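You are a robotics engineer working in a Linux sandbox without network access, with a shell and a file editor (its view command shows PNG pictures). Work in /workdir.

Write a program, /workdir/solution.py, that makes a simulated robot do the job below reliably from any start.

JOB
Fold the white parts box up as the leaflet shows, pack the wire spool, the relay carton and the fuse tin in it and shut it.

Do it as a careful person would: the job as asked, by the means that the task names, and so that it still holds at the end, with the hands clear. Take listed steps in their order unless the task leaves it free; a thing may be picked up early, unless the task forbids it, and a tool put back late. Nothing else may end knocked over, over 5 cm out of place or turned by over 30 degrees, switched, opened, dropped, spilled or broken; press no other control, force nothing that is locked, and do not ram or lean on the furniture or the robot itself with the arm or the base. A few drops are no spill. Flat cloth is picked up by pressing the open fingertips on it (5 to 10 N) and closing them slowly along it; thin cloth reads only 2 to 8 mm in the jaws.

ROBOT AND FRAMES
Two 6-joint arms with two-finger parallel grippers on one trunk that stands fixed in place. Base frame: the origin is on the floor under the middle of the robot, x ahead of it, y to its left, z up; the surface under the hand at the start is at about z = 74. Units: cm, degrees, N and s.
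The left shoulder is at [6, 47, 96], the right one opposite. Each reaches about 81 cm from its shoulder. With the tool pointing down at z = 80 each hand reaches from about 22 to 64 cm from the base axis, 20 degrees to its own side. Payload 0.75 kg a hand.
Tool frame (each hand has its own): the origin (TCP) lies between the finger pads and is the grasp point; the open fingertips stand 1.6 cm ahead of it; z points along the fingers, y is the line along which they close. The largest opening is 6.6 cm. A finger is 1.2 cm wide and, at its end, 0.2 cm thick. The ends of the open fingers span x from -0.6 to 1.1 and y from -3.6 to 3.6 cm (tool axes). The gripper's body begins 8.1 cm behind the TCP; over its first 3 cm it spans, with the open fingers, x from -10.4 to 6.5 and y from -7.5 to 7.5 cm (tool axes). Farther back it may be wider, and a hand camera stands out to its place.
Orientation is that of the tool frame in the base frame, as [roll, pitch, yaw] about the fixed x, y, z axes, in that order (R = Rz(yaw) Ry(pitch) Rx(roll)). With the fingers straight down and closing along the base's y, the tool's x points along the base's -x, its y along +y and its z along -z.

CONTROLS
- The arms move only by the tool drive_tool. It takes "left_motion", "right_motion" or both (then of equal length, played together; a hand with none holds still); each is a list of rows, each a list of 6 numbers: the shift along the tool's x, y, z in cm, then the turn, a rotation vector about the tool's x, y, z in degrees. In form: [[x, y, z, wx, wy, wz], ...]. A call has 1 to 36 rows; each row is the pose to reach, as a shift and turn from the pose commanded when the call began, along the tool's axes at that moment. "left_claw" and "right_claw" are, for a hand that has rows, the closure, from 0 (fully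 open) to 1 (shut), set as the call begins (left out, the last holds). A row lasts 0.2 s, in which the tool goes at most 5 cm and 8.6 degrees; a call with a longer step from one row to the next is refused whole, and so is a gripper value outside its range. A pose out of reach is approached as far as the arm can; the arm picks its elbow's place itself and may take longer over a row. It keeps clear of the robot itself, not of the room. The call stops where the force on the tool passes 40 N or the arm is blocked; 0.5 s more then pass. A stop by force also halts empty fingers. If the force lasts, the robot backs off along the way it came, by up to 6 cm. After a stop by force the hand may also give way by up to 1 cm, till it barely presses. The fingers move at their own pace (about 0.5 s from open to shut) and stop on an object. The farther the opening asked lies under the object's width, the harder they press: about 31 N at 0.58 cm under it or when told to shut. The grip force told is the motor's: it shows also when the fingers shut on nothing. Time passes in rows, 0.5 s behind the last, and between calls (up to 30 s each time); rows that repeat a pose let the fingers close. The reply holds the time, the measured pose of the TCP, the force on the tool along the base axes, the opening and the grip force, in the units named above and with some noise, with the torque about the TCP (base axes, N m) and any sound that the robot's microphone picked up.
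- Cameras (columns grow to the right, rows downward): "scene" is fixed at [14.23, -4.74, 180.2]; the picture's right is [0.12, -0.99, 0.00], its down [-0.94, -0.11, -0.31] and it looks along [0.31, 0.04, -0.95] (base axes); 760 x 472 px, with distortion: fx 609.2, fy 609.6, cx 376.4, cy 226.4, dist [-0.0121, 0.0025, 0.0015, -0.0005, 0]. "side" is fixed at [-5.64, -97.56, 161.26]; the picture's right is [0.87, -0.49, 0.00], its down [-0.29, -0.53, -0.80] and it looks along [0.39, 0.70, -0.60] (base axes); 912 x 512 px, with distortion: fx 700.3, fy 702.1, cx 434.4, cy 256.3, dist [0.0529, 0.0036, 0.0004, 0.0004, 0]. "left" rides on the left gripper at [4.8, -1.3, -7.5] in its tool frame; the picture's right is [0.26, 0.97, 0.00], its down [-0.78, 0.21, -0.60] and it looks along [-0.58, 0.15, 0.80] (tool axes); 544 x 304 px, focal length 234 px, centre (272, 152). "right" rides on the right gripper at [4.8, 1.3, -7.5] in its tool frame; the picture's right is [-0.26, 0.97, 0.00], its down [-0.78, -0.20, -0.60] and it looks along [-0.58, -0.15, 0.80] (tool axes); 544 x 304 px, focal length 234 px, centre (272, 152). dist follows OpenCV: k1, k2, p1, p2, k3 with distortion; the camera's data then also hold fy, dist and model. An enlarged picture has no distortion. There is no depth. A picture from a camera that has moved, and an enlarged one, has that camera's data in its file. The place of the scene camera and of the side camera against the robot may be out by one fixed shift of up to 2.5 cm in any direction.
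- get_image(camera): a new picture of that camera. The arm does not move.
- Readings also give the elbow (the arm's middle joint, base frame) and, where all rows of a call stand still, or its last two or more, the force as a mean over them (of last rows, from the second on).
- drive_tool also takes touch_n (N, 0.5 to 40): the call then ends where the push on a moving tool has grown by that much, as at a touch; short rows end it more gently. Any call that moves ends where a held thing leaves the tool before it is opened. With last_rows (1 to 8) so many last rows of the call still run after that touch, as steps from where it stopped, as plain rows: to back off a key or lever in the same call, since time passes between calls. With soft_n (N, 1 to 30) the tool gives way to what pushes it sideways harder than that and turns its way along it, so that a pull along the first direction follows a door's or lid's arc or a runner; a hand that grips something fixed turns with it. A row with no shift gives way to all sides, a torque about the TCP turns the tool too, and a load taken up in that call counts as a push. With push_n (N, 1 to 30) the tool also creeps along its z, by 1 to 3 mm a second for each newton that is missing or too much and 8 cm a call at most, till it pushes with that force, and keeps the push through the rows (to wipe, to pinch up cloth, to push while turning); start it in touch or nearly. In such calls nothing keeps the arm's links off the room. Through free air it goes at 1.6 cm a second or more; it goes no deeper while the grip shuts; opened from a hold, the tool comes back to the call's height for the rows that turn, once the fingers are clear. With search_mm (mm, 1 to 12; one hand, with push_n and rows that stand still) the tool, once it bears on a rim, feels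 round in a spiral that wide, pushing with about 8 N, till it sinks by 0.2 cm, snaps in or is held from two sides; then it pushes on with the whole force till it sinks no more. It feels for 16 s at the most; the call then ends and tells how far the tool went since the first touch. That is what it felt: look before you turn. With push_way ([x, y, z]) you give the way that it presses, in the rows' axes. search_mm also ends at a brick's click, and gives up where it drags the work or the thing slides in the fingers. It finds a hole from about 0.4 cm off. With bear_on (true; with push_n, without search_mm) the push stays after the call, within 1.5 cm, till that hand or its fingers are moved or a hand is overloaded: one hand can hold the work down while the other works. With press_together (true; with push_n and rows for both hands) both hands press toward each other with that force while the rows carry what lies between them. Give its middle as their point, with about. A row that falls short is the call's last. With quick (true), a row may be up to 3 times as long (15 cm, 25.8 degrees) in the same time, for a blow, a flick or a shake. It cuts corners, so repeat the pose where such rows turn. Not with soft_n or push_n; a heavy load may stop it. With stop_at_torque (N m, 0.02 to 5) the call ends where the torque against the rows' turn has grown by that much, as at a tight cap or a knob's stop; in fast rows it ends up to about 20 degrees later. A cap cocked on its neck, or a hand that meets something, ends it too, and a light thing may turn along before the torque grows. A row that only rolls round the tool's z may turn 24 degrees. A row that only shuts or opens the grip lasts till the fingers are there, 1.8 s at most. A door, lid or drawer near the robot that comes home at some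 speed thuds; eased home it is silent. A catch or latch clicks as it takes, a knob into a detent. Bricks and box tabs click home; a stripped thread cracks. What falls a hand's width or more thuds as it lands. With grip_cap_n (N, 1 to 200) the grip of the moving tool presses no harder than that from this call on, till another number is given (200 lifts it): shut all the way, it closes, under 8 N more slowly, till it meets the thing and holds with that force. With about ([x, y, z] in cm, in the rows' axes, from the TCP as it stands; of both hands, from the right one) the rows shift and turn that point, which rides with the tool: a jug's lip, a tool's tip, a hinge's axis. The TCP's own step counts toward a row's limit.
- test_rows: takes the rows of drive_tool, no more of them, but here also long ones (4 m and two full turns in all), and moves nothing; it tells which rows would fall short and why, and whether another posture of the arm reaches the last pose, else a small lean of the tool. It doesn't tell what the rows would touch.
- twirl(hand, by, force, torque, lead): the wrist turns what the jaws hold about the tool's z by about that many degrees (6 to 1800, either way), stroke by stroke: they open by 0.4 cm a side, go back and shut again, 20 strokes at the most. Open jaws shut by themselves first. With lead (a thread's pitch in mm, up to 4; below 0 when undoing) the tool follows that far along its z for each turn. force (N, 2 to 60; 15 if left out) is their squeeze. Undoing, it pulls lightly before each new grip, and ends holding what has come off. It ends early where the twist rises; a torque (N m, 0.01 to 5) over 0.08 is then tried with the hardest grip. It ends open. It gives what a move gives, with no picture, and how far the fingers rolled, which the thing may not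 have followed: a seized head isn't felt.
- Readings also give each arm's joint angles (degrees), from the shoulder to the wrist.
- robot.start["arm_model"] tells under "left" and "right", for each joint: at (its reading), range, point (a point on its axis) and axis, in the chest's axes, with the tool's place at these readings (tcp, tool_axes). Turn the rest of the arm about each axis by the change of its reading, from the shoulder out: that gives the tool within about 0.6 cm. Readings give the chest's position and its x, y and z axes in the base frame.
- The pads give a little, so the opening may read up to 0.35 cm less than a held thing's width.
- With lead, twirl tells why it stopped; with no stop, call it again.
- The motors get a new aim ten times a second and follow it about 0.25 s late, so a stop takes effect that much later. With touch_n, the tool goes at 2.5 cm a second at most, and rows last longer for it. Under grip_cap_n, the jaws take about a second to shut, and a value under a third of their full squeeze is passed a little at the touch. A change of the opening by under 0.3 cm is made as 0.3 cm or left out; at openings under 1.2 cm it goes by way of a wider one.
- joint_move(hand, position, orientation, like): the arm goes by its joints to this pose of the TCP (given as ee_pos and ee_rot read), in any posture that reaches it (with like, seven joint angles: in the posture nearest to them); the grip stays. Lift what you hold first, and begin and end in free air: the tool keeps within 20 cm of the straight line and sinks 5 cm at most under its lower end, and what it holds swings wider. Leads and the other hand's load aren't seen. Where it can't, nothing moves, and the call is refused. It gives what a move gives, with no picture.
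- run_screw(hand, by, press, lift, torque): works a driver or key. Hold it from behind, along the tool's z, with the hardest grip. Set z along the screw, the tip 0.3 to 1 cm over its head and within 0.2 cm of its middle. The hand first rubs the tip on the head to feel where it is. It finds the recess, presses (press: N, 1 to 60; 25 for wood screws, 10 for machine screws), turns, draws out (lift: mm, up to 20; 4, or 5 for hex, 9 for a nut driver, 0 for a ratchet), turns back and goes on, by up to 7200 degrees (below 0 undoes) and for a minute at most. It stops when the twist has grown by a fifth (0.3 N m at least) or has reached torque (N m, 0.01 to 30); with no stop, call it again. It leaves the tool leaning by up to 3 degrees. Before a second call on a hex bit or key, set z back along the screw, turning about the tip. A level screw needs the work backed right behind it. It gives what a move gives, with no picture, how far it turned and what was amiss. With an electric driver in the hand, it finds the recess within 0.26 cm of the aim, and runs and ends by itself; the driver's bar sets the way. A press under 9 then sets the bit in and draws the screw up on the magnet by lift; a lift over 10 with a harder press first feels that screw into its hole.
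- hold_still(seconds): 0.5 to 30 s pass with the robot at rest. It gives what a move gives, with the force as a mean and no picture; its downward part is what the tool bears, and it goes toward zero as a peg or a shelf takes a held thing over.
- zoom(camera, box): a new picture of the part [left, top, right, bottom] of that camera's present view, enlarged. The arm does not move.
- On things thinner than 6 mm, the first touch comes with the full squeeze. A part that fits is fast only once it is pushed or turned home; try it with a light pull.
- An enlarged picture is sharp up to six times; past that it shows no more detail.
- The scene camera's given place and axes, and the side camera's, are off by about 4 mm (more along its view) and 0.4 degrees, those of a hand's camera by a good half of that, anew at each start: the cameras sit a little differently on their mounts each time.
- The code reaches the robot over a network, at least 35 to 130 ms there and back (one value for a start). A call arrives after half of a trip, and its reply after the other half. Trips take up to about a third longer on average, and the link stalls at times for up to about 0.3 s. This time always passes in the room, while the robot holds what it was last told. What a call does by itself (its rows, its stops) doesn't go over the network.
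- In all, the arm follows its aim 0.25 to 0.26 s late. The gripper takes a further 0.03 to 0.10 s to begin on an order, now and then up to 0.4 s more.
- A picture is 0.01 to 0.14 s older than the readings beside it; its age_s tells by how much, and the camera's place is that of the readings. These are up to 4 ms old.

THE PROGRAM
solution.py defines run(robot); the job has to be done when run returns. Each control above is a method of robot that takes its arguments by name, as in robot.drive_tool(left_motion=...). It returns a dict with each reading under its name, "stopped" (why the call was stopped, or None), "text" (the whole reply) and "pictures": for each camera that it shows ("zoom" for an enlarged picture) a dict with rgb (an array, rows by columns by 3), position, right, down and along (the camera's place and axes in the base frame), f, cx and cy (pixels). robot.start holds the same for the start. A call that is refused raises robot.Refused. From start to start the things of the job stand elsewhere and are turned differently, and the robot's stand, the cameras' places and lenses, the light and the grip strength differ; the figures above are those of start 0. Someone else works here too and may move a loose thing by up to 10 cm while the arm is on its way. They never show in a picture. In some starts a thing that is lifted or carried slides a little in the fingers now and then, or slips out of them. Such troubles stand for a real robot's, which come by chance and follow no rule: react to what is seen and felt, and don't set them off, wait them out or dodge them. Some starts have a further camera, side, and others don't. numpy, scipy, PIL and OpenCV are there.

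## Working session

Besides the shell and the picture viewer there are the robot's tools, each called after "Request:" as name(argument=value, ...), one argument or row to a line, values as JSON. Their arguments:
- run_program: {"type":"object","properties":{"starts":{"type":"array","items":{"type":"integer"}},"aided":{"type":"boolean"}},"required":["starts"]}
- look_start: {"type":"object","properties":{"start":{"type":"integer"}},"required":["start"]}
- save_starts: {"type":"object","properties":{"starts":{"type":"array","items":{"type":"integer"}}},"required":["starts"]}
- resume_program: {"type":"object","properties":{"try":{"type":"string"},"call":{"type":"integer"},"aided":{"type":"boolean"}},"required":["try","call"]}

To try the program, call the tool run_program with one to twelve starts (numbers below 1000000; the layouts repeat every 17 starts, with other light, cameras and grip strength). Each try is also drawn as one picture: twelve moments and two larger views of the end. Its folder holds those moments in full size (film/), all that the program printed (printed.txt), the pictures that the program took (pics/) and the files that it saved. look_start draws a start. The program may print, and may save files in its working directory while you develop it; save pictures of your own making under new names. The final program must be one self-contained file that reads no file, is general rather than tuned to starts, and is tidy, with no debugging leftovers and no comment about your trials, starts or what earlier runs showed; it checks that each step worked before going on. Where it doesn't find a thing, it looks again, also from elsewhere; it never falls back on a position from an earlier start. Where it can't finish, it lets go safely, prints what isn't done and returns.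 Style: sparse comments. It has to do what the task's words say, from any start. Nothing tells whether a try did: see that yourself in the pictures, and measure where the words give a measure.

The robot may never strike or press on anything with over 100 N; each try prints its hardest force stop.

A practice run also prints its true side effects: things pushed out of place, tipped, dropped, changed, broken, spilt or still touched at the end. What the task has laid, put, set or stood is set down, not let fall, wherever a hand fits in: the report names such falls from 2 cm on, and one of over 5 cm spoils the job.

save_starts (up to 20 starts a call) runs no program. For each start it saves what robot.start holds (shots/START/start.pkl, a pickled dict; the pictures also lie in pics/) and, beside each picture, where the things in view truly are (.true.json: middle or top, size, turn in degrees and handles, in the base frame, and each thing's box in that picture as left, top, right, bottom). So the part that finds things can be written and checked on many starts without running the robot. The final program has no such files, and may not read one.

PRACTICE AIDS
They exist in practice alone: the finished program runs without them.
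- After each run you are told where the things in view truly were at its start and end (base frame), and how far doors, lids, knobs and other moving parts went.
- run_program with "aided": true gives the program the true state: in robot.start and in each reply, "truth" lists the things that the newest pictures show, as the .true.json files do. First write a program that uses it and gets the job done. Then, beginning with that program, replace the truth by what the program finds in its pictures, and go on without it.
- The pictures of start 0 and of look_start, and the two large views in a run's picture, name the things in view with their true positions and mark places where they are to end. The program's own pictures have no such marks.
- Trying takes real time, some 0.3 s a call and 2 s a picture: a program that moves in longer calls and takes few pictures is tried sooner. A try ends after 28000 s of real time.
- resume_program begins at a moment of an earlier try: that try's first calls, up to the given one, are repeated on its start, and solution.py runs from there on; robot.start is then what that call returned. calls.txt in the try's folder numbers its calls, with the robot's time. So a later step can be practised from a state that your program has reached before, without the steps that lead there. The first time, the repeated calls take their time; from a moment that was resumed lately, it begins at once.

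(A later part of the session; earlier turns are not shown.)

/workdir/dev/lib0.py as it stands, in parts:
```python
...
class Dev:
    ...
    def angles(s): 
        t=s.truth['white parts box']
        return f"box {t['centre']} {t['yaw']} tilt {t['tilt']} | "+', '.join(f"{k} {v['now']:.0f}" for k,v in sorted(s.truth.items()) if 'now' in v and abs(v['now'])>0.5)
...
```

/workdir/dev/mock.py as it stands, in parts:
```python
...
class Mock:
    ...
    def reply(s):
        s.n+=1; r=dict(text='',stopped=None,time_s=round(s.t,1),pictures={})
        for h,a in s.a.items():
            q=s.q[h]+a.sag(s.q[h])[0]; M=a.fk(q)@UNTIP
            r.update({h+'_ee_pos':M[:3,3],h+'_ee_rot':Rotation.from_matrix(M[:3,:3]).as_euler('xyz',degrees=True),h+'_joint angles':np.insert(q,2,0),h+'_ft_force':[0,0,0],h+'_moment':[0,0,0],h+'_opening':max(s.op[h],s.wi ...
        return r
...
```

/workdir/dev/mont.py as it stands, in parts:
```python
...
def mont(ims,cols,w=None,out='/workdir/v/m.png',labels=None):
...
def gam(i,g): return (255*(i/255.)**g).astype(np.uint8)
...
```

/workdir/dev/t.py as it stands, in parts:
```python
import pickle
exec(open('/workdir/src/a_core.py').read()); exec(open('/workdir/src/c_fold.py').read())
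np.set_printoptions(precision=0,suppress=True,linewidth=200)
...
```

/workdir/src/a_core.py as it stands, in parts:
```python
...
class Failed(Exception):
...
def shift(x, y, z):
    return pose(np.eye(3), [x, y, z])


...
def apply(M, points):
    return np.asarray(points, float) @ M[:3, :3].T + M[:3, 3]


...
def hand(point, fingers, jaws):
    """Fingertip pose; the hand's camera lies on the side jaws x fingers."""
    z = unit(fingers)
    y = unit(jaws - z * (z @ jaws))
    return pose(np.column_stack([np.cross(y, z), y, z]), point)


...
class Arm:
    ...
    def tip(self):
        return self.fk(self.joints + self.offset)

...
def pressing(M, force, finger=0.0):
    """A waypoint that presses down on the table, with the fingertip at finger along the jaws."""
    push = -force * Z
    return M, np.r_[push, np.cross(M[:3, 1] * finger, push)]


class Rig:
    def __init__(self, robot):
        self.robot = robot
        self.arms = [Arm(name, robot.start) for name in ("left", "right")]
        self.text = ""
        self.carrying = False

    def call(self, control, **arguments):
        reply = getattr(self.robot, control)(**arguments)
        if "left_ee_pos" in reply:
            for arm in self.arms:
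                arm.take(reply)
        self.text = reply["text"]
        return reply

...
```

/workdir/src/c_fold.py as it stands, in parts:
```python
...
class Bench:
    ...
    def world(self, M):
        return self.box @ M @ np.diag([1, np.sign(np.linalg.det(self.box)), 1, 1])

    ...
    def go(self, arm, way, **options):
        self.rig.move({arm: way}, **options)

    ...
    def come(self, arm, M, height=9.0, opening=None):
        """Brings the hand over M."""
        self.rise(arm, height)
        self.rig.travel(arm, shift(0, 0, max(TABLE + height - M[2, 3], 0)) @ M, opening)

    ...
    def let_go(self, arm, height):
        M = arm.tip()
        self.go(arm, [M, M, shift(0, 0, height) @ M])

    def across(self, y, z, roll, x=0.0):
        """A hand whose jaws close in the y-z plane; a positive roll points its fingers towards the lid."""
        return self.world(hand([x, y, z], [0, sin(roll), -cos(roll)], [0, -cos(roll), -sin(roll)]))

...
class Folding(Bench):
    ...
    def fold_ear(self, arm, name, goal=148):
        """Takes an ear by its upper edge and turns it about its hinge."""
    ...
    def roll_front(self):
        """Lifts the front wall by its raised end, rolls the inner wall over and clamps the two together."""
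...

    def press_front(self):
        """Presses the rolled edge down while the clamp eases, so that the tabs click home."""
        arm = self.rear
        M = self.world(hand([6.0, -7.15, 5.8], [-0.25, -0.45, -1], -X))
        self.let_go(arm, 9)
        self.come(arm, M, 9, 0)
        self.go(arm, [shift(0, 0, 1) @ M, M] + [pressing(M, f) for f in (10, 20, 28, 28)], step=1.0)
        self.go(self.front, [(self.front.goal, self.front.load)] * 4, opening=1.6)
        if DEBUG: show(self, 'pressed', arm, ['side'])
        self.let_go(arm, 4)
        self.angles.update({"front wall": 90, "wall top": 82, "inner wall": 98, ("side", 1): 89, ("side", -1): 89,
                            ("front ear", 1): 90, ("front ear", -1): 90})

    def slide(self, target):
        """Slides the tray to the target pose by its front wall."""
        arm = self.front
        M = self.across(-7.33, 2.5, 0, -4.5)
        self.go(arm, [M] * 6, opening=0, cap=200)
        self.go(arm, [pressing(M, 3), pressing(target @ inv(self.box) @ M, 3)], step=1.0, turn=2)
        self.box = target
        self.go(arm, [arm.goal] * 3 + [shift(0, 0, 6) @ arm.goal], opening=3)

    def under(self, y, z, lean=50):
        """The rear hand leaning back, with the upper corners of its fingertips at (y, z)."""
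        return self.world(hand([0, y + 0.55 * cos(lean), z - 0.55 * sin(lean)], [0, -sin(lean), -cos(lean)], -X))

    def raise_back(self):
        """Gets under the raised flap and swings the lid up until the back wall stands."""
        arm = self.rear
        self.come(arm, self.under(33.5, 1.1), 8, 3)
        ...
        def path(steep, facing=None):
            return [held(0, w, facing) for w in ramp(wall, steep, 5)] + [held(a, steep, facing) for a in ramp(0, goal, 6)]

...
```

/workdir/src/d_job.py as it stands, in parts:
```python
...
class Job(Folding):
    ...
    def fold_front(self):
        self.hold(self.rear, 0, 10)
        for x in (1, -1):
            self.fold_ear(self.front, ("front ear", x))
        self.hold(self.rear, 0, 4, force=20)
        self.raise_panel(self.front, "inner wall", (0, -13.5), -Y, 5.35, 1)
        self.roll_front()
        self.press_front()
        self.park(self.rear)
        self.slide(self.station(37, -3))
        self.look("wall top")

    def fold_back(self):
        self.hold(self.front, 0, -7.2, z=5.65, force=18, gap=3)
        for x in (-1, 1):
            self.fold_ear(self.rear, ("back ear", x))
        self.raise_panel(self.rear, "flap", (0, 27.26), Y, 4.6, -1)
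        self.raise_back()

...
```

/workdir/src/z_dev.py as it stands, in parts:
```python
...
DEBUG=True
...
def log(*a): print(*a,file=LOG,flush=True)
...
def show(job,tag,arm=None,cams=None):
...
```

```bash
cd /workdir; cat runs/044_start7/out.txt | cut -c1-220; tail -30 runs/044_start7/solution.py; cat runs/043*/out.txt | cut -c1-200 | tail -20; python3 dev/mont.py 052_start2 4 400 0.8 266-288
```

```text
[ 64.69  47.42  67.81  -1.31  37.55 156.31]
7 press 0: 39.6,3.0,-178.0 fw=90 iw=119 Ls=88 Rs=88 wt=60 | [ 6.2 -7.2  6. ] err [ 0.16 -0.06  0.01] r [0. 0. 0.] F [-0. -0.  1.] op 0.0
9 press 8: 39.6,3.0,-178.0 fw=90 iw=119 Ls=88 Rs=88 wt=60 | [ 6.2 -7.   5.8] err [ 0.21  0.11 -0.16] r [ 0. -0.  0.] F [-0. -1.  8.] op 0.0
11 press 16: 39.6,3.0,-178.0 fw=90 iw=119 Ls=88 Rs=88 wt=61 | [ 6.3 -6.8  5.7] err [ 0.29  0.33 -0.25] r [ 1. -1.  0.] F [-1. -2. 15.] op 0.0
13 press 24: 39.6,3.0,-178.0 fw=90 iw=116 Ls=88 Rs=88 wt=64 | [ 6.3 -6.8  5.7] err [ 0.3   0.34 -0.28] r [ 1. -1. -0.] F [-2. -5. 22.] op 0.0
15 press 30: 39.6,3.0,-178.0 fw=90 iw=110 Ls=88 Rs=88 wt=70 | [ 6.3 -6.7  5.6] err [ 0.3   0.4  -0.35] r [ 1. -1. -0.] F [-4. -7. 27.] op 0.0
  !! 17 ['heard: click, click']
18 F open: 39.6,3.0,-178.0 fw=90 iw=97 Ls=89 Rs=89 wt=82 | [-4.6 -7.1  2.1] err [-0.22  0.38  0.78] r [ 1.  1. -0.] F [-1. -1. -1.] op 2.96
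20 L up: 39.6,3.0,-178.0 fw=90 iw=97 Ls=89 Rs=89 wt=82 | [ 6.3 -6.6  8.4] err [-0.02  0.05 -0.09] r [-0.  0. -0.] F [-1. -1. -1.] op 0.0
            if c not in (robot.start.get('pictures') or {}): CAMS[c]=rig.call('get_image',camera=c)['pictures'][c]
    robot.start.setdefault('pictures',{})
    job.set_box(true_box()); return job
def resee(job):
    if type(job.rig.robot).__name__!='Mock': job.set_box(true_box())
def restore(job):
    """after a resume: the arms' commanded state, as put in by dev/at"""
    if type(job.rig.robot).__name__=='Mock':
        m=job.rig.robot
        for a in job.rig.arms: m.c[a.name]=np.array(STATE[a.name]['cmd']); m.q[a.name]=a.ik(m.c[a.name]@TIP,np.array(STATE[a.name]['joints']))
        job.rig.call('get_image',camera='scene'); job.set_box(np.array(STATE['truebox']))
    for a in job.rig.arms:
        s={k:np.array(v) for k,v in STATE[a.name].items()}
        a.command,a.goal,a.load,a.aim,a.way,a.offset=s['cmd'],s['goal'],s['load'],s['aim'],s['way'],s['offset']; a.bias=s.get('bias',np.zeros(6))
DEBUG=True
def run(robot):
    job=begin(robot); restore(job); rig=job.rig; F,L=job.front,job.rear; arm=L; self=job; O=['fw','wt','iw','Rs','Ls']
    try:
        M=self.world(hand([6.0,-7.15,5.95],[-0.25,-0.45,-1],-X))
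        log(arm.posture(M))
        self.come(arm,M,9,0)
        self.go(self.front, [(self.front.goal, self.front.load)] * 4, opening=0, cap=10)
        self.go(arm, [shift(0, 0, 1) @ M], step=1.0); snap(job,'side',[3,-5,4],25)
        for f in (0,8, 16, 24, 30):
            self.go(arm, [pressing(M, f)] * 2)
            show(self, f'press {f}', arm, ['side'],O)
        snap(job,'side',[3,-5,4],25)
        job.go(F,[F.goal]*3,opening=3); show(job,'F open',F,['side'],O); job.let_go(L,3); show(job,'L up',L,['side'],O); snap(job,'side',[0,-5,2],30)
    except Failed as e: log('FAILED',e); print(e)
    finally: dump()
12 rolled lean 0: 39.4,3.2,-178.0 iw=18 Lbe=-1 Lfe=87 Ls=83 Rbe=-9 Rfe=88 Rs=86 wt=14 | [  0.1 -15.4   1.5] err [ 0.13 -0.1  -0.15] r [ 1. -1.  1.] F [  6. -16.  27.] op 5.58
18 rolled lean 0: 39.4,3.1,-178.0 iw=37 Lbe=-1 Lfe=87 Ls=83 Rbe=-9 Rfe=88 Rs=86 wt=10 | [  0.  -15.1   1.9] err [ 0.01 -0.15 -0.15] r [ 1. -1.  2.] F [  5. -13.  26.] op 5.3
22 let go: 39.4,3.1,-178.0 iw=18 Lbe=-1 Lfe=87 Ls=83 Rbe=-9 Rfe=88 Rs=86 wt=1 | [ -0.1 -16.    0.6] err [-0.08  0.11  0.04] r [-0.  0.  0.] F [-2.  3. -2.] op 6.55
28 front up: 39.5,3.0,-178.0 fw=90 iw=34 Lbe=-1 Lfe=90 Ls=83 Rbe=-9 Rfe=90 Rs=85 wt=8 | [-4.6 -7.8  6.9] err [-0.12  0.12  0.28] r [0. 0. 0.] F [ 3. -2.  3.] op 6.59
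30 front over: 39.5,3.0,-178.0 fw=90 iw=98 Lbe=-1 Lfe=91 Ls=83 Rbe=-9 Rfe=91 Rs=85 wt=13 | [-4.6 -7.3  4.8] err [-0.09 -0.12 -0.08] r [-0.  0.  0.] F [ 2. -3.  3.] op 6.59
32 front 126: 39.5,3.0,-178.0 fw=90 iw=117 Lbe=-1 Lfe=90 Ls=84 Rbe=-9 Rfe=90 Rs=85 wt=11 | [-4.5 -6.5  3.8] err [-0.03 -0.   -0.1 ] r [-0.  0.  0.] F [-0.  2.  6.] op 4.33
34 wiped: 39.5,3.0,-178.0 fw=90 iw=119 Lbe=-1 Lfe=90 Ls=86 Rbe=-9 Rfe=90 Rs=86 wt=30 | [-4.5 -6.3  2.6] err [-0.03  1.02  1.32] r [ 1.  1. -0.] F [-1.  2. 15.] op 2.61
36 clamped: 39.5,3.0,-178.0 fw=91 iw=123 Lbe=-1 Lfe=90 Ls=87 Rbe=-9 Rfe=90 Rs=87 wt=54 | [-4.5 -7.1  2.3] err [-0.04  0.27  0.96] r [ 0.  1. -0.] F [ 3. -2. 10.] op 0.94
39 above: 39.5,3.0,-178.0 fw=90 iw=121 Lbe=-1 Lfe=90 Ls=88 Rbe=-9 Rfe=90 Rs=88 wt=59 | [ 4.6 -8.1  9.3] err [0.25 0.11 0.26] r [-0. -0.  0.] F [2. 3. 2.] op 0.0
43 press 8: 39.6,3.0,-178.0 fw=90 iw=119 Lbe=-1 Lfe=90 Ls=88 Rbe=-9 Rfe=90 Rs=88 wt=60 | [ 4.5 -8.   5.5] err [ 0.17  0.13 -0.4 ] r [0. 0. 0.] F [-3. -3.  8.] op 0.0
45 press 16: 39.6,3.0,-178.0 fw=90 iw=118 Lbe=-1 Lfe=90 Ls=88 Rbe=-9 Rfe=90 Rs=88 wt=61 | [ 4.5 -8.1  5.5] err [ 0.18  0.11 -0.38] r [1. 0. 1.] F [-4. -6. 13.] op 0.0
47 press 24: 39.6,3.0,-178.0 fw=90 iw=115 Lbe=-1 Lfe=90 Ls=88 Rbe=-9 Rfe=90 Rs=88 wt=65 | [ 4.6 -8.   5.5] err [ 0.24  0.15 -0.36] r [1. 1. 1.] F [-4. -6. 19.] op 0.0
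49 press 30: 39.6,3.0,-178.0 fw=90 iw=113 Lbe=-1 Lfe=90 Ls=88 Rbe=-9 Rfe=90 Rs=88 wt=67 | [ 4.5 -8.   5.5] err [ 0.19  0.2  -0.36] r [1. 1. 1.] F [-5. -6. 26.] op 0.0
52 F open: 39.6,3.0,-178.0 fw=90 iw=92 Lbe=-1 Lfe=90 Ls=88 Rbe=-9 Rfe=90 Rs=88 wt=68 | [-4.7 -6.9  2.2] err [-0.16  0.48  0.86] r [ 1.  1. -0.] F [ 2.  1. -0.] op 2.96
54 L up: 39.6,3.5,-177.0 fw=88 iw=97 Lbe=-1 Lfe=89 Ls=87 Rbe=-9 Rfe=89 Rs=88 wt=53 | [ 4.7 -8.2  8.5] err [ 0.1  -0.19 -0.09] r [-0.  0.  0.] F [ 1.  0. -2.] op 0.0Traceback (most recent call last):
  File "/workdir/dev/mont.py", line 14, in <module>
    run=glob.glob(f'/workdir/runs/{int(sys.argv[1]):03d}_*')[0]; cols=int(sys.argv[2]); w=int(sys.argv[3]); g=float(sys.argv[4])
                                   ~~~^^^^^^^^^^^^^
ValueError: invalid literal for int() with base 10: '052_start2'
```

View /workdir/v/m.png

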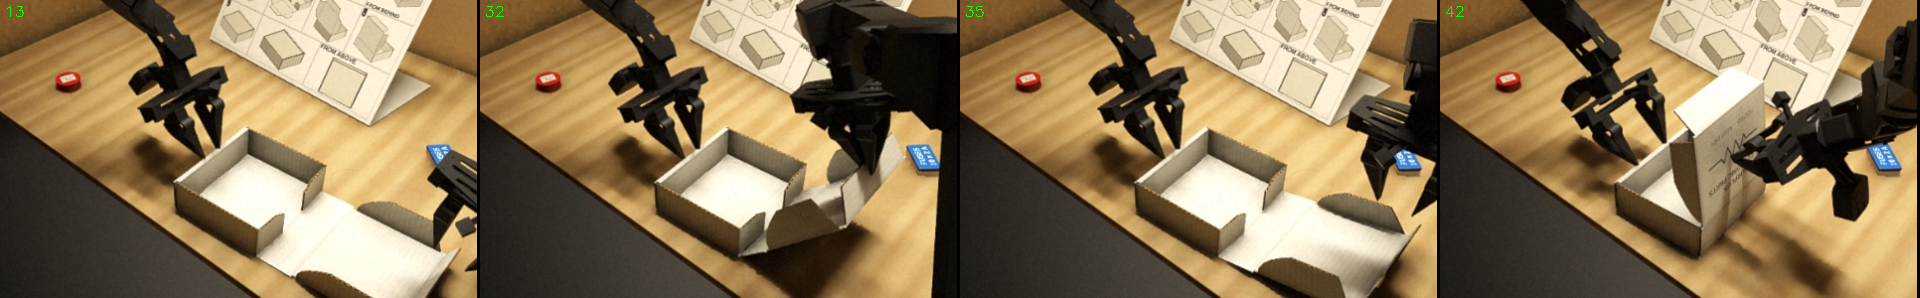

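```bash
cd /workdir; cat dev/mont.py; sed -i "s|run=glob.glob(f'/workdir/runs/{int(sys.argv\[1\]):03d}_\*')\[0\]|run=glob.glob('/workdir/runs/'+(sys.argv[1] if '_' in sys.argv[1] else f'{int(sys.argv[1]):03d}_*'))[0]|" dev/mont.py; python3 dev/mont.py 052_start2 3 600 0.8 272 277 344 349 355 359; grep -h "back up\|back wall" runs/04[5-9]*/out.txt | cut -c1-200 | head
```

```text
import cv2,numpy as np,sys,glob
def mont(ims,cols,w=None,out='/workdir/v/m.png',labels=None):
    ims=[cv2.imread(i) if isinstance(i,str) else i for i in ims]
    w=w or ims[0].shape[1]; h=int(w*0.622)
    o=[]
    for k,i in enumerate(ims):
        s=min(w/i.shape[1],h/i.shape[0]); j=cv2.resize(i,None,fx=s,fy=s,interpolation=cv2.INTER_AREA if s<1 else cv2.INTER_CUBIC); c=np.zeros((h,w,3),np.uint8); c[:j.shape[0],:j.shape[1]]=j[:h,:w]
        if labels: cv2.putText(c,str(labels[k]),(4,16),0,0.5,(0,255,0),1)
        o.append(c)
    while len(o)%cols: o.append(o[0]*0)
    cv2.imwrite(out,np.vstack([np.hstack(o[r:r+cols]) for r in range(0,len(o),cols)]))
def gam(i,g): return (255*(i/255.)**g).astype(np.uint8)
if __name__=='__main__':
    run=glob.glob(f'/workdir/runs/{int(sys.argv[1]):03d}_*')[0]; cols=int(sys.argv[2]); w=int(sys.argv[3]); g=float(sys.argv[4])
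    fs=sorted(glob.glob(run+'/pics/*.png'))
    if len(sys.argv)>5:
        sel=[]
        for a in sys.argv[5:]:
            if a.isdigit(): sel+=[f for f in fs if int(f.split('/')[-1].split('_')[0])==int(a)]
            elif '-' in a: lo,hi=map(int,a.split('-')); sel+=[f for f in fs if lo<=int(f.split('/')[-1].split('_')[0])<=hi]
            else: sel+=[f for f in fs if a in f.split('/')[-1] and not f.split('/')[-1].startswith('000')]
        fs=sel
    mont([gam(cv2.imread(f),g) for f in fs],cols,w,labels=[f.split('/')[-1][:-4] for f in fs])
52 back up: 37.2,-2.6,-179.0 bw=90 fw=90 iw=98 Lbe?=88 Ls=89 lid=14 flap=26 Rbe=90 Rfe?=90 Rs=91 wt=81 | [-0.2  4.6 18.6] err [-0.17 -0.1   0.31] r [-1.  0. -1.] F [0. 2. 2.] op 3.0
```

View /workdir/v/m.png

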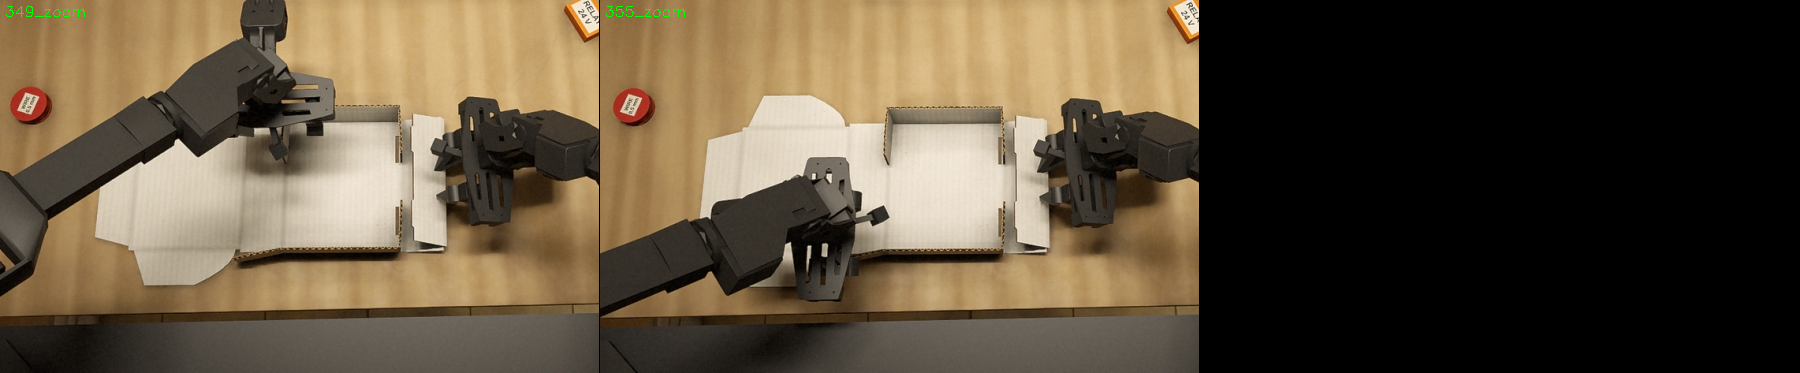

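```bash
cd /workdir; cat > dev/m <<'E'
#!/usr/bin/env python3
"""m RUN_startN COLS WIDTH GAMMA sel...: montage from log.pkl; sel = n | a-b | n:cam | a-b:cam"""
import sys,pickle,glob,cv2,numpy as np
sys.path.insert(0,'/workdir/dev')
from mont import mont,gam
P=pickle.load(open(glob.glob('/workdir/runs/'+sys.argv[1]+'*')[0]+'/log.pkl','rb')); ims=[];lab=[]
for a in sys.argv[5:]:
    r,_,c=a.partition(':'); lo,_,hi=r.partition('-'); lo=int(lo); hi=int(hi or lo)
    for p in P:
        if lo<=p['n']<=hi and (not c or p['cam'] in c.split(',')): ims.append(gam(np.ascontiguousarray(p['pic']['rgb'][...,::-1]),float(sys.argv[4]))); lab.append(f"{p['n']} {p['cam']}")
mont(ims,int(sys.argv[2]),int(sys.argv[3]),labels=lab); print(len(ims))
E
chmod +x dev/m; dev/m 052_start2 3 560 0.8 272-277 344-355; ls -la runs/052_start2 | head -20; tail -5 runs/052_start2/calls.txt
```

```text
6
total 94852
drwxr-xr-x  4 agent agent     4096 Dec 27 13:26 .
drwxr-xr-x 59 agent agent     4096 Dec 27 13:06 ..
-rw-r--r--  1 agent agent     8099 Jan  1  1970 calls.txt
drwxr-xr-x  2 agent agent     4096 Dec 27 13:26 film
-rw-r--r--  1 agent agent  1446692 Jan  1  1970 film.png
-rw-r--r--  1 agent agent 94556452 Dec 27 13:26 log.pkl
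-rw-r--r--  1 agent agent    31411 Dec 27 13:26 looks.pkl
-rw-r--r--  1 agent agent     4005 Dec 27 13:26 out.txt
drwxr-xr-x  2 agent agent    12288 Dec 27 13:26 pics
-rw-r--r--  1 agent agent       44 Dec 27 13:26 printed.txt
-rw-r--r--  1 agent agent    67679 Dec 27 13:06 solution.py
-rw-r--r--  1 agent agent   972253 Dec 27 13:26 trace.pkl
368 677.1 s zoom
369 682.3 s drive_tool
370 685.2 s drive_tool
371 688.6 s drive_tool
372 688.8 s get_image
```

View /workdir/v/m.png

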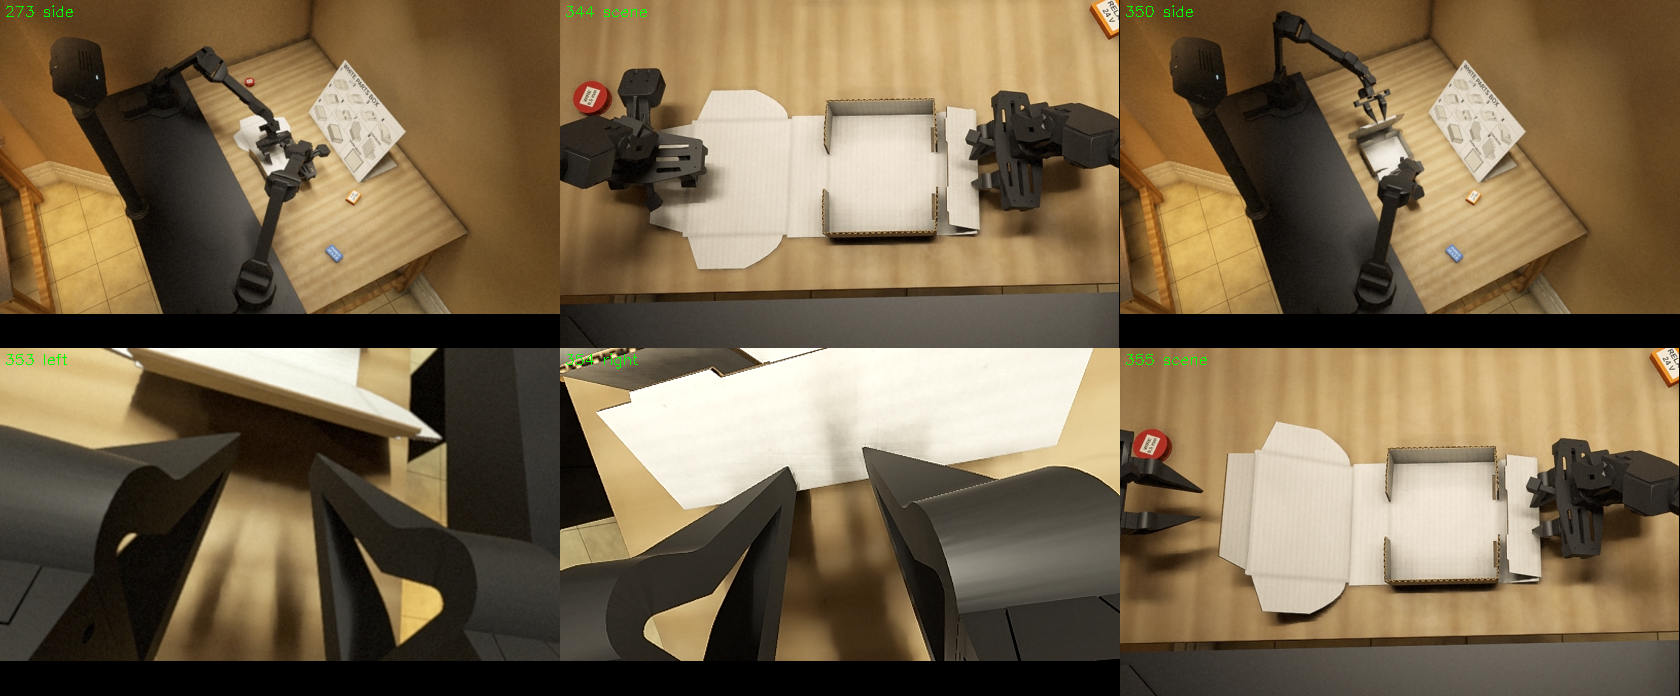

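```bash
cd /workdir; python3 - <<'E'
import re
p='src/c_fold.py'; s=open(p).read()
a=s.index('    def press_front(self):'); b=s.index('    def slide(self, target):')
s=s[:a]+'''    def press_front(self):
        """Presses the rolled edge down while the eased clamp slides down the wall, so that the tabs click home."""
        rear, front = self.rear, self.front
        M = self.world(hand([6.0, -7.15, 5.8], [-0.25, -0.45, -1], -X))
        self.let_go(rear, 9)
        self.come(rear, M, 9, 0)
        self.go(rear, [shift(0, 0, 1) @ M, M, pressing(M, 8)], step=1.0)
        clicks = self.rig.clicks
        for force in (29, 33, 33):
            clamp = self.across(-7.33, apply(inv(self.box), front.tip()[:3, 3])[2], 0, -4.5)
            self.go(front, [clamp] * 4, opening=0, cap=9)
            self.go(rear, [pressing(M, f) for f in (18, 25, force, force)])
            if DEBUG: show(self, 'pressed', rear, ['side'])
            for f in (8, 14, 20):
                self.go(front, [pressing(clamp, f)] * 2)
                if DEBUG: show(self, 'slid', front, ['side'])
            self.go(front, [front.tip()] * 4, opening=1.5)
            if DEBUG: show(self, 'eased', front, ['side'])
            if self.rig.clicks > clicks:
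                break
            self.go(front, [self.across(-7.33, 2.2, 0, -4.5)] * 2)
            self.go(rear, [pressing(M, 8)] * 2)
        else:
            raise Failed("the tabs did not click")
        self.let_go(rear, 4)
        self.angles.update({"front wall": 90, "wall top": 82, "inner wall": 98, ("side", 1): 89, ("side", -1): 89,
                            ("front ear", 1): 90, ("front ear", -1): 90})

'''+s[b:]
open(p,'w').write(s)
p='src/a_core.py'; s=open(p).read()
s=s.replace('''        self.text = ""
        self.carrying = False''','''        self.clicks = 0
        self.carrying = False''').replace('''        self.text = reply["text"]
''','''        self.clicks += "".join(re.findall("heard:.*", reply["text"])).count("click")
''')
open(p,'w').write(s)
p='src/d_job.py'; s=open(p).read()
s=s.replace('''        self.roll_front()
        self.press_front()
''','''        self.roll_front()

    def lock_front(self):
        self.press_front()
''').replace('self.fold_ear(self.rear, ("back ear", x))','self.fold_ear(self.rear, ("back ear", x), 155)')
open(p,'w').write(s)
E
grep -n "\.text" src/*.py; cat dev/mock.py | head -80; cat dev/mock_more.py
```

```text
"""kinematic stand-in for the robot: checks rows, limits, wrist flips and clearances; vision is replaced by what is expected"""
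import sys,pickle,numpy as np,json,glob,os
os.makedirs('/tmp/mock'+sys.argv[1],exist_ok=True); os.chdir('/tmp/mock'+sys.argv[1]); exec(open('/workdir/solution.py').read())
class Mock:
    class Refused(Exception): pass
    def __init__(s,n):
        s.start=pickle.load(open(f'/workdir/shots/{n}/start.pkl','rb')); s.a={h:Arm(h,s.start) for h in ('left','right')}
        s.q={h:a.joints.copy() for h,a in s.a.items()}; s.c={h:a.read for h,a in s.a.items()}; s.op={h:6.6 for h in s.a}; s.n=0; s.t=0; s.hist=[]; s.width=0
        s.T={t['name']:t for f in glob.glob(f'/workdir/shots/{n}/pics/*.true.json') for t in json.load(open(f))['things']}
    def reply(s):
        s.n+=1; r=dict(text='',stopped=None,time_s=round(s.t,1),pictures={})
        for h,a in s.a.items():
            q=s.q[h]+a.sag(s.q[h])[0]; M=a.fk(q)@UNTIP
            r.update({h+'_ee_pos':M[:3,3],h+'_ee_rot':Rotation.from_matrix(M[:3,:3]).as_euler('xyz',degrees=True),h+'_joint angles':np.insert(q,2,0),h+'_ft_force':[0,0,0],h+'_moment':[0,0,0],h+'_opening':max(s.op[h],s.width),h+'_gripper_force':0})
        return r
    def joint_move(s,hand,position,orientation,like):
        s.c[hand]=pose(Rotation.from_euler('xyz',orientation,degrees=True).as_matrix(),position); s.q[hand]=s.a[hand].ik(s.c[hand]@TIP,np.delete(like,2)); return s.reply()
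    def drive_tool(s,**k):
        n=max(len(k.get(h+'_motion',[])) for h in s.a); C=dict(s.c); s.t+=0.2*n+0.8
        where='/'.join(f.name for f in traceback.extract_stack()[4:] if f.name not in('go','move','_logged','call','drive_tool','travel','attempt','<lambda>'))
        for i in range(n):
            for h,a in s.a.items():
                if h+'_motion' not in k: continue
                r=k[h+'_motion'][i]; M=C[h]@pose(Rotation.from_rotvec(r[3:],degrees=True).as_matrix(),r[:3]); q=a.ik(M@TIP,s.q[h])
                if q is None: print('MOCK reach',where,h,M[:3,3]); continue
                if np.abs(q-s.q[h]).max()>22 or abs(q[4])<10 or q[2]<14.5: print('MOCK fast/singular',where,h,q.round(0))
                s.q[h]=q; s.c[h]=M
                if h+'_claw' in k: s.op[h]=6.6*(1-k[h+'_claw'])
            s.hist.append((where,{h:s.q[h].copy() for h in s.a}))
        return s.reply()
    def hold_still(s,seconds): s.t+=seconds; return s.reply()
def body(a,q):
    M,p,_=a.chain(q+a.sag(q)[0]); P=[]
    for z,r in ((-3,1.3),(-5.5,2.8),(-13,3),(-17,3),(-21.5,4)): P.append([*apply(M,[0,0,z]),r])
    for y in (-6,-3,0,3,6): P.append([*apply(M,[-0.5,y,-10.2]),2.0])
    P.append([*apply(M,[5.3,-1.3*a.side,-9.6]),1.5])
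    for x in (-5,-8.8): P.append([*apply(M,[x,0,-13.1]),2.6])
    for t in (0.25,0.5,0.75,1): P.append([*(p[3]+(p[2]-p[3])*t),3.5])
    return np.array(P)
def tp(t): return pose(rot(Z,t['yaw']),[*t['centre'][:2],TABLE])
def m_look(job,*names,**k):
    for n in names:
        if n in (('side',1),('side',-1),'inner wall','flap') and job.angles['back wall']==0 and job.angles[n]<15: job.angles[n]+=9
def m_cal(job):
    for a in job.rig.arms: job.rig.place(a,parked(a))
    for a in job.rig.arms:
        for q in LOOKS: job.rig.travel(a,a.fk(q),JAWS)
        job.park(a)
    job.set_box(tp(m.T['white parts box']))
def m_search(job,wanted):
    for a in job.rig.arms: job.park(a)
    for t in wanted: t.pose=t.last=getattr(t,'last',tp(m.T[t.name]))
def m_find(t,view,middle,*a):
    m.width=t.size[1]; t.score=1; A=[a for a in JOB[0].rig.arms if a.name==view][0]
    if norm(t.last[:2,3]-middle[:2])>0.1: x=A.goal[:3,0]; t.last=pose(rot(Z,np.degrees(np.arctan2(x[1],x[0]))),[*middle[:2],TABLE]); m.width=0
    return t.last
_pull=Job.pull
def m_pull(job,arm,t): print('PULL',t.name); s=t.last[:3,3]; t.last=shift(*8*unit([42-s[0],38*arm.side-s[1],0]))@t.last; _pull(job,arm,t)
Job.look=m_look; Job.calibrate=m_cal; Job.search=m_search; Thing.find=m_find; Eyes.hand=lambda e,a:a.name; Job.pull=m_pull
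exec(open('/workdir/dev/mock_more.py').read())
for n in sys.argv[1:]:
    m=Mock(int(n)); JOB.clear(); TRACE.clear(); run(m); w={}
    for where,q in m.hist:
        A,B=[body(m.a[h],q[h]) for h in m.a]; AB=np.vstack([A,B])
        g=(np.linalg.norm(A[:,None,:3]-B[None,:,:3],axis=2)-A[:,None,3]-B[None,:,3]).min()
        for k,v in (('hands',g-1.0),('table',min((P[2:,2]-P[2:,3]-74).min() for P in (A,B))+0.3),('platform',(np.hypot(np.maximum(AB[:,0]-16,0),np.maximum(AB[:,2]-83.3,0))-AB[:,3]).min()-1.5),('leaflet',(61-AB[:,0]-AB[:,3]+0.3*(AB[:,2]-74))[np.abs(AB[:,1])<33].min(initial=9)),('wall',60-(AB[:,1]+AB[:,3]).max())):
            if v<0: w[k+':'+where]=min(w.get(k+':'+where,0),round(float(v),1))
    print(n,'calls',m.n,'time',round(m.t),w)
```

```bash
cd /workdir; sed -i "s/r=dict(text='',stopped=None/r=dict(text='heard: click' if any(abs(o-1.5)<0.01 for o in s.op.values()) else '',stopped=None/" dev/mock.py; dev/mk "calibrate clear fold_sides fold_front lock_front fold_back fold_lid pack shut"; python3 dev/mock.py 1 2; dev/at 052_start1 309 052_start2 272; dev/mk "lock_front fold_back fold_lid pack shut" r
```

```text
1 calls 273 time 862 {'table:raise_back': 0}
2 calls 270 time 843 {'leaflet:set_aside/carry/come': -1.3, 'leaflet:set_aside/carry': -3.4}
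052_start1 call 309
052_start2 call 272
```

Request:
resume_program(
  try="052_start1",
  call=309,
  aided=true,
)

```text
start 1: the program ran to its end; ended at 899 s after 192 calls; force stops 0; side effects: none; picture: runs/053_start1/film.png
truly, at the start (base frame, cm): white parts box middle [33.2, 9.9, 74.1], turned -142.0 degrees; wire spool middle [54.4, 38.8, 74.9], turned 175.0 degrees; white parts box inside top [33.3, 9.8, 74.3], turned -142.0 degrees; relay carton middle [26.2, -30.8, 74.9], turned -39.0 degrees; fuse tin middle [40.7, -38.1, 74.8], turned -72.0 degrees; white parts box front wall middle [26.8, 18.1, 74.1], turned to -0.0 degrees (shut 90.0, open 0.0); white parts box left side middle [42.1, 16.9, 74.1], turned to -0.0 degrees (shut 90.0, open 0.0); white parts box back wall middle [39.5, 1.8, 74.1], turned to -0.0 degrees (shut 90.0, open 0.0); white parts box wall top middle [25.0, 20.4, 74.1], turned to -0.0 degrees (shut 90.0, open 0.0); white parts box right side middle [24.2, 3.0, 74.1], turned to -0.0 degrees (shut 90.0, open 0.0); white parts box left front ear middle [35.8, 25.0, 74.1], turned to -0.0 degrees (shut 90.0, open 0.0); white parts box inner wall middle [23.2, 22.8, 74.1], turned to -0.0 degrees (shut 90.0, open 0.0); white parts box right lid wing middle [37.6, -12.5, 74.1], turned to 0.0 degrees (shut 90.0, open 0.0); white parts box right front ear middle [17.9, 11.1, 74.1], turned to -0.0 degrees (shut 90.0, open 0.0); white parts box left back ear middle [48.4, 8.8, 74.1], turned to 0.0 degrees (shut 90.0, open 0.0); white parts box right back ear middle [30.5, -5.1, 74.1], turned to 0.0 degrees (shut 90.0, open 0.0)
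truly, at the end (base frame, cm): white parts box middle [36.5, -2.9, 74.1], turned 179.0 degrees; wire spool middle [36.0, -6.5, 75.2], turned -172.0 degrees; white parts box inside top [36.5, -3.1, 74.3], turned 179.0 degrees; relay carton middle [39.5, -0.6, 75.2], turned 93.0 degrees; fuse tin middle [57.6, -47.1, 74.8], turned -31.0 degrees; white parts box wall top middle [36.6, 4.4, 79.5], turned to 86.8 degrees (shut 90.0, open 0.0); white parts box inner wall middle [36.6, 4.1, 76.9], turned to 92.4 degrees (shut 90.0, open 0.0); white parts box left side middle [45.2, -3.1, 76.8], turned to 89.0 degrees (shut 90.0, open 0.0); white parts box front wall middle [36.6, 4.8, 76.8], turned to 89.5 degrees (shut 90.0, open 0.0); white parts box left back ear middle [42.1, -10.3, 76.8], turned to 90.4 degrees (shut 90.0, open 0.0); white parts box right side middle [27.8, -2.7, 76.8], turned to 89.0 degrees (shut 90.0, open 0.0); white parts box right back ear middle [30.6, -10.2, 76.8], turned to 88.7 degrees (shut 90.0, open 0.0); white parts box back wall middle [36.3, -13.2, 74.3], turned to 2.3 degrees (shut 90.0, open 0.0); white parts box left lid wing middle [44.0, -23.4, 76.6], turned to 99.2 degrees (shut 90.0, open 0.0); white parts box lid middle [36.1, -23.0, 74.6], turned to -0.7 degrees (shut 90.0, open 0.0); white parts box right lid wing middle [28.2, -23.1, 76.6], turned to 97.0 degrees (shut 90.0, open 0.0)
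truly, parts that move: white parts box front wall turns from 90 (shut) to 0 (open) degrees: -0 at the start, -0.2 to 90.5 on the way, 89.5 at the end; white parts box left side turns from 90 (shut) to 0 (open) degrees: -0 at the start, -0 to 140.8 on the way, 89 at the end; white parts box back wall turns from 90 (shut) to 0 (open) degrees: -0 at the start, -1.2 to 90.5 on the way, 2.3 at the end; white parts box wall top turns from 90 (shut) to 0 (open) degrees: -0 at the start, -0 to 90 on the way, 86.8 at the end; white parts box right side turns from 90 (shut) to 0 (open) degrees: -0 at the start, -0 to 143.4 on the way, 89 at the end; white parts box left front ear turns from 90 (shut) to 0 (open) degrees: -0 at the start, -12.8 to 147 on the way, 89.6 at the end; white parts box inner wall turns from 90 (shut) to 0 (open) degrees: -0 at the start, -0 to 123.4 on the way, 92.4 at the end; white parts box right lid wing turns from 90 (shut) to 0 (open) degrees: 0 at the start, 0 to 162 on the way, 97 at the end
the relay carton did not arrive
```

```bash
cd /workdir; dev/o
```

```text
#### 053_start1
== lock_front 0 0
5 pressed: 40.1,3.3,-179 tilt 1 s+=88 s-=88 fe+=90 be+=-8 fw=90 wt=65 iw=115 | [ 6.3 -6.9 5.8] e[ 0.3 0.2 -0 ] F[-3 -4 26] op 0.0
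  !! 7 ['heard: click, click']
7 slid: 40.1,3.3,-179 wt=82 iw=99 | [-4.4 -7.2 1.7] e[ 0.1 0.1 -0.2] F[-3 3 9] op 0.9
9 slid: 40.1,3.3,-179 wt=84 iw=96 | [-4.4 -7.2 1.5] e[ 0.1 0.1 -0.4] F[-4 5 11] op 0.92
11 slid: 40.1,3.3,-179 wt=88 iw=92 | [-4.2 -7.3 0.9] e[ 0.3 0 -1 ] F[-4 6 11] op 0.92
13 eased: 40.1,3.3,-179 wt=90 iw=90 | [-4.3 -7 0.9] e[-0.1 0.3 0.1] F[ 1 -1 -2] op 1.51
24 look wt: 36.9,-2.8,-180 wt=88
== fold_back 24 537.2
32 look be-: 36.9,-2.8,-180 tilt 1 fe-=90
34 ear taken: 36.8,-2.8,-180 tilt 1 | [-8.8 10.8 3.6] e[-0.1 0.1 -0 ] F[-4 -1 0] op 0.21
37 ear bent: 36.8,-2.8,180 tilt 1 be-=154 | [-7.1 4 3.5] e[ 0.1 -0.2 -0.1] F[ 3 1 -1] op 0.23
45 look be-: 36.8,-2.8,180 be-=91
50 look be+: 36.8,-2.8,180
52 ear taken: 36.8,-2.8,180 tilt 1 | [ 9 10.5 3.6] e[-0.1 -0.2 0 ] F[1 2 0] op 0.21
55 ear bent: 36.8,-2.8,-180 be+=149 | [6.9 4.4 3.5] e[-0.3 0.2 -0.1] F[-0 3 2] op 0.27
63 look be+: 36.8,-2.8,-180 be+=89
69 look flap: 36.8,-2.8,-180
72 rolled lean 0: 36.8,-2.8,-180 flap=35 | [ 0.1 28.7 1.4] e[ 0.1 0 -0.1] F[ 5 12 30] op 4.96
80 look flap: 36.8,-2.8,-180 flap=15
83 rolled lean 0: 36.8,-2.8,-180 flap=60 | [ 0.2 28.3 1.7] e[ 0.2 -0.1 -0.2] F[ 3 9 28] op 4.49
91 look flap: 36.8,-2.8,-180 flap=31
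96 back up: 36.8,-2.8,180 tilt 2 iw=92 bw=90 lid=12 | [-0.4 4.8 18.4] e[-0.4 0.1 0.1] F[3 2 1] op 3.02
102 look bw,lid,flap: 36.8,-2.8,180 tilt 1 lid=0
== fold_lid 102 679.6
106 wing taken 75 1: 36.8,-2.8,180 bw=42 | [-11.3 19.5 11.1] e[-0 0 -0.1] F[ 0 -1 1] op 0.21
115 look bw,lid,flap,w-: 36.7,-2.8,180 w-=88 flap=-4
118 wing taken 55 -1: 36.7,-2.8,180 | [11.2 19.8 10.9] e[-0.1 0.1 -0.1] F[1 5 3] op 0.21
127 look bw,lid,flap,w+: 36.7,-2.9,180 lid=-2 w+=88 flap=4
130 flap taken: 36.7,-2.9,180 | [-0 24.7 15 ] e[-0 0.1 -0.1] F[-0 -0 1] op 0.21
139 look bw,flap: 36.7,-2.9,180 flap=66
143 creased: 36.4,-2.9,178 bw=-0 lid=-0 w-=166 | [-3.7 21.7 0.9] e[ 0.1 0.2 -0.2] F[-0 1 4] op 2.37
149 look w-: 36.4,-2.9,178 bw=3 w-=99
153 creased: 36.5,-2.9,179 bw=-0 w+=162 | [ 3.7 21.5 1.1] e[-0 -0 -0] F[2 3 3] op 2.35
159 look w+: 36.5,-2.9,179 bw=2 w+=97
== pack 159 836.4
  wire spool [54.45 39.06] [54.5  39.25] 1.26
168 grasped: 36.5,-2.9,179 | [-17 -42.3 0.3] e[ 0 -0.1 -0.1] F[-2 -0 4] op 4.68
170 set down: 36.5,-2.9,179 | [0.3 3.5 0.6] e[ 0.3 0.1 -0.1] F[-0 1 1] op 4.68
  wire spool put [36.68 -6.05] [36.39 -6.26] 1.1
  relay carton [ 48.78 -46.79] [ 48.29 -46.69] 0.69
182 grasped: 36.5,-2.9,179 | [-12.1 43.8 0.1] e[ 0.2 -0.1 -0.4] F[2 0 2] op 3.99
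184 set down: 36.5,-2.9,179 | [-3 -2.3 0.6] e[ 0.2 -0 -0.2] F[-0 0 2] op 3.99
  relay carton put [39.97 -0.4 ] False 0.18
FAILED the relay carton did not arrive
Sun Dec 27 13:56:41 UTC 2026
```

```bash
cd /workdir; dev/m 053_start1 3 600 1 160-192; df -h /workdir | tail -1
```

```text
4
/dev/vda        252G  3.1G   79G   4% /
```

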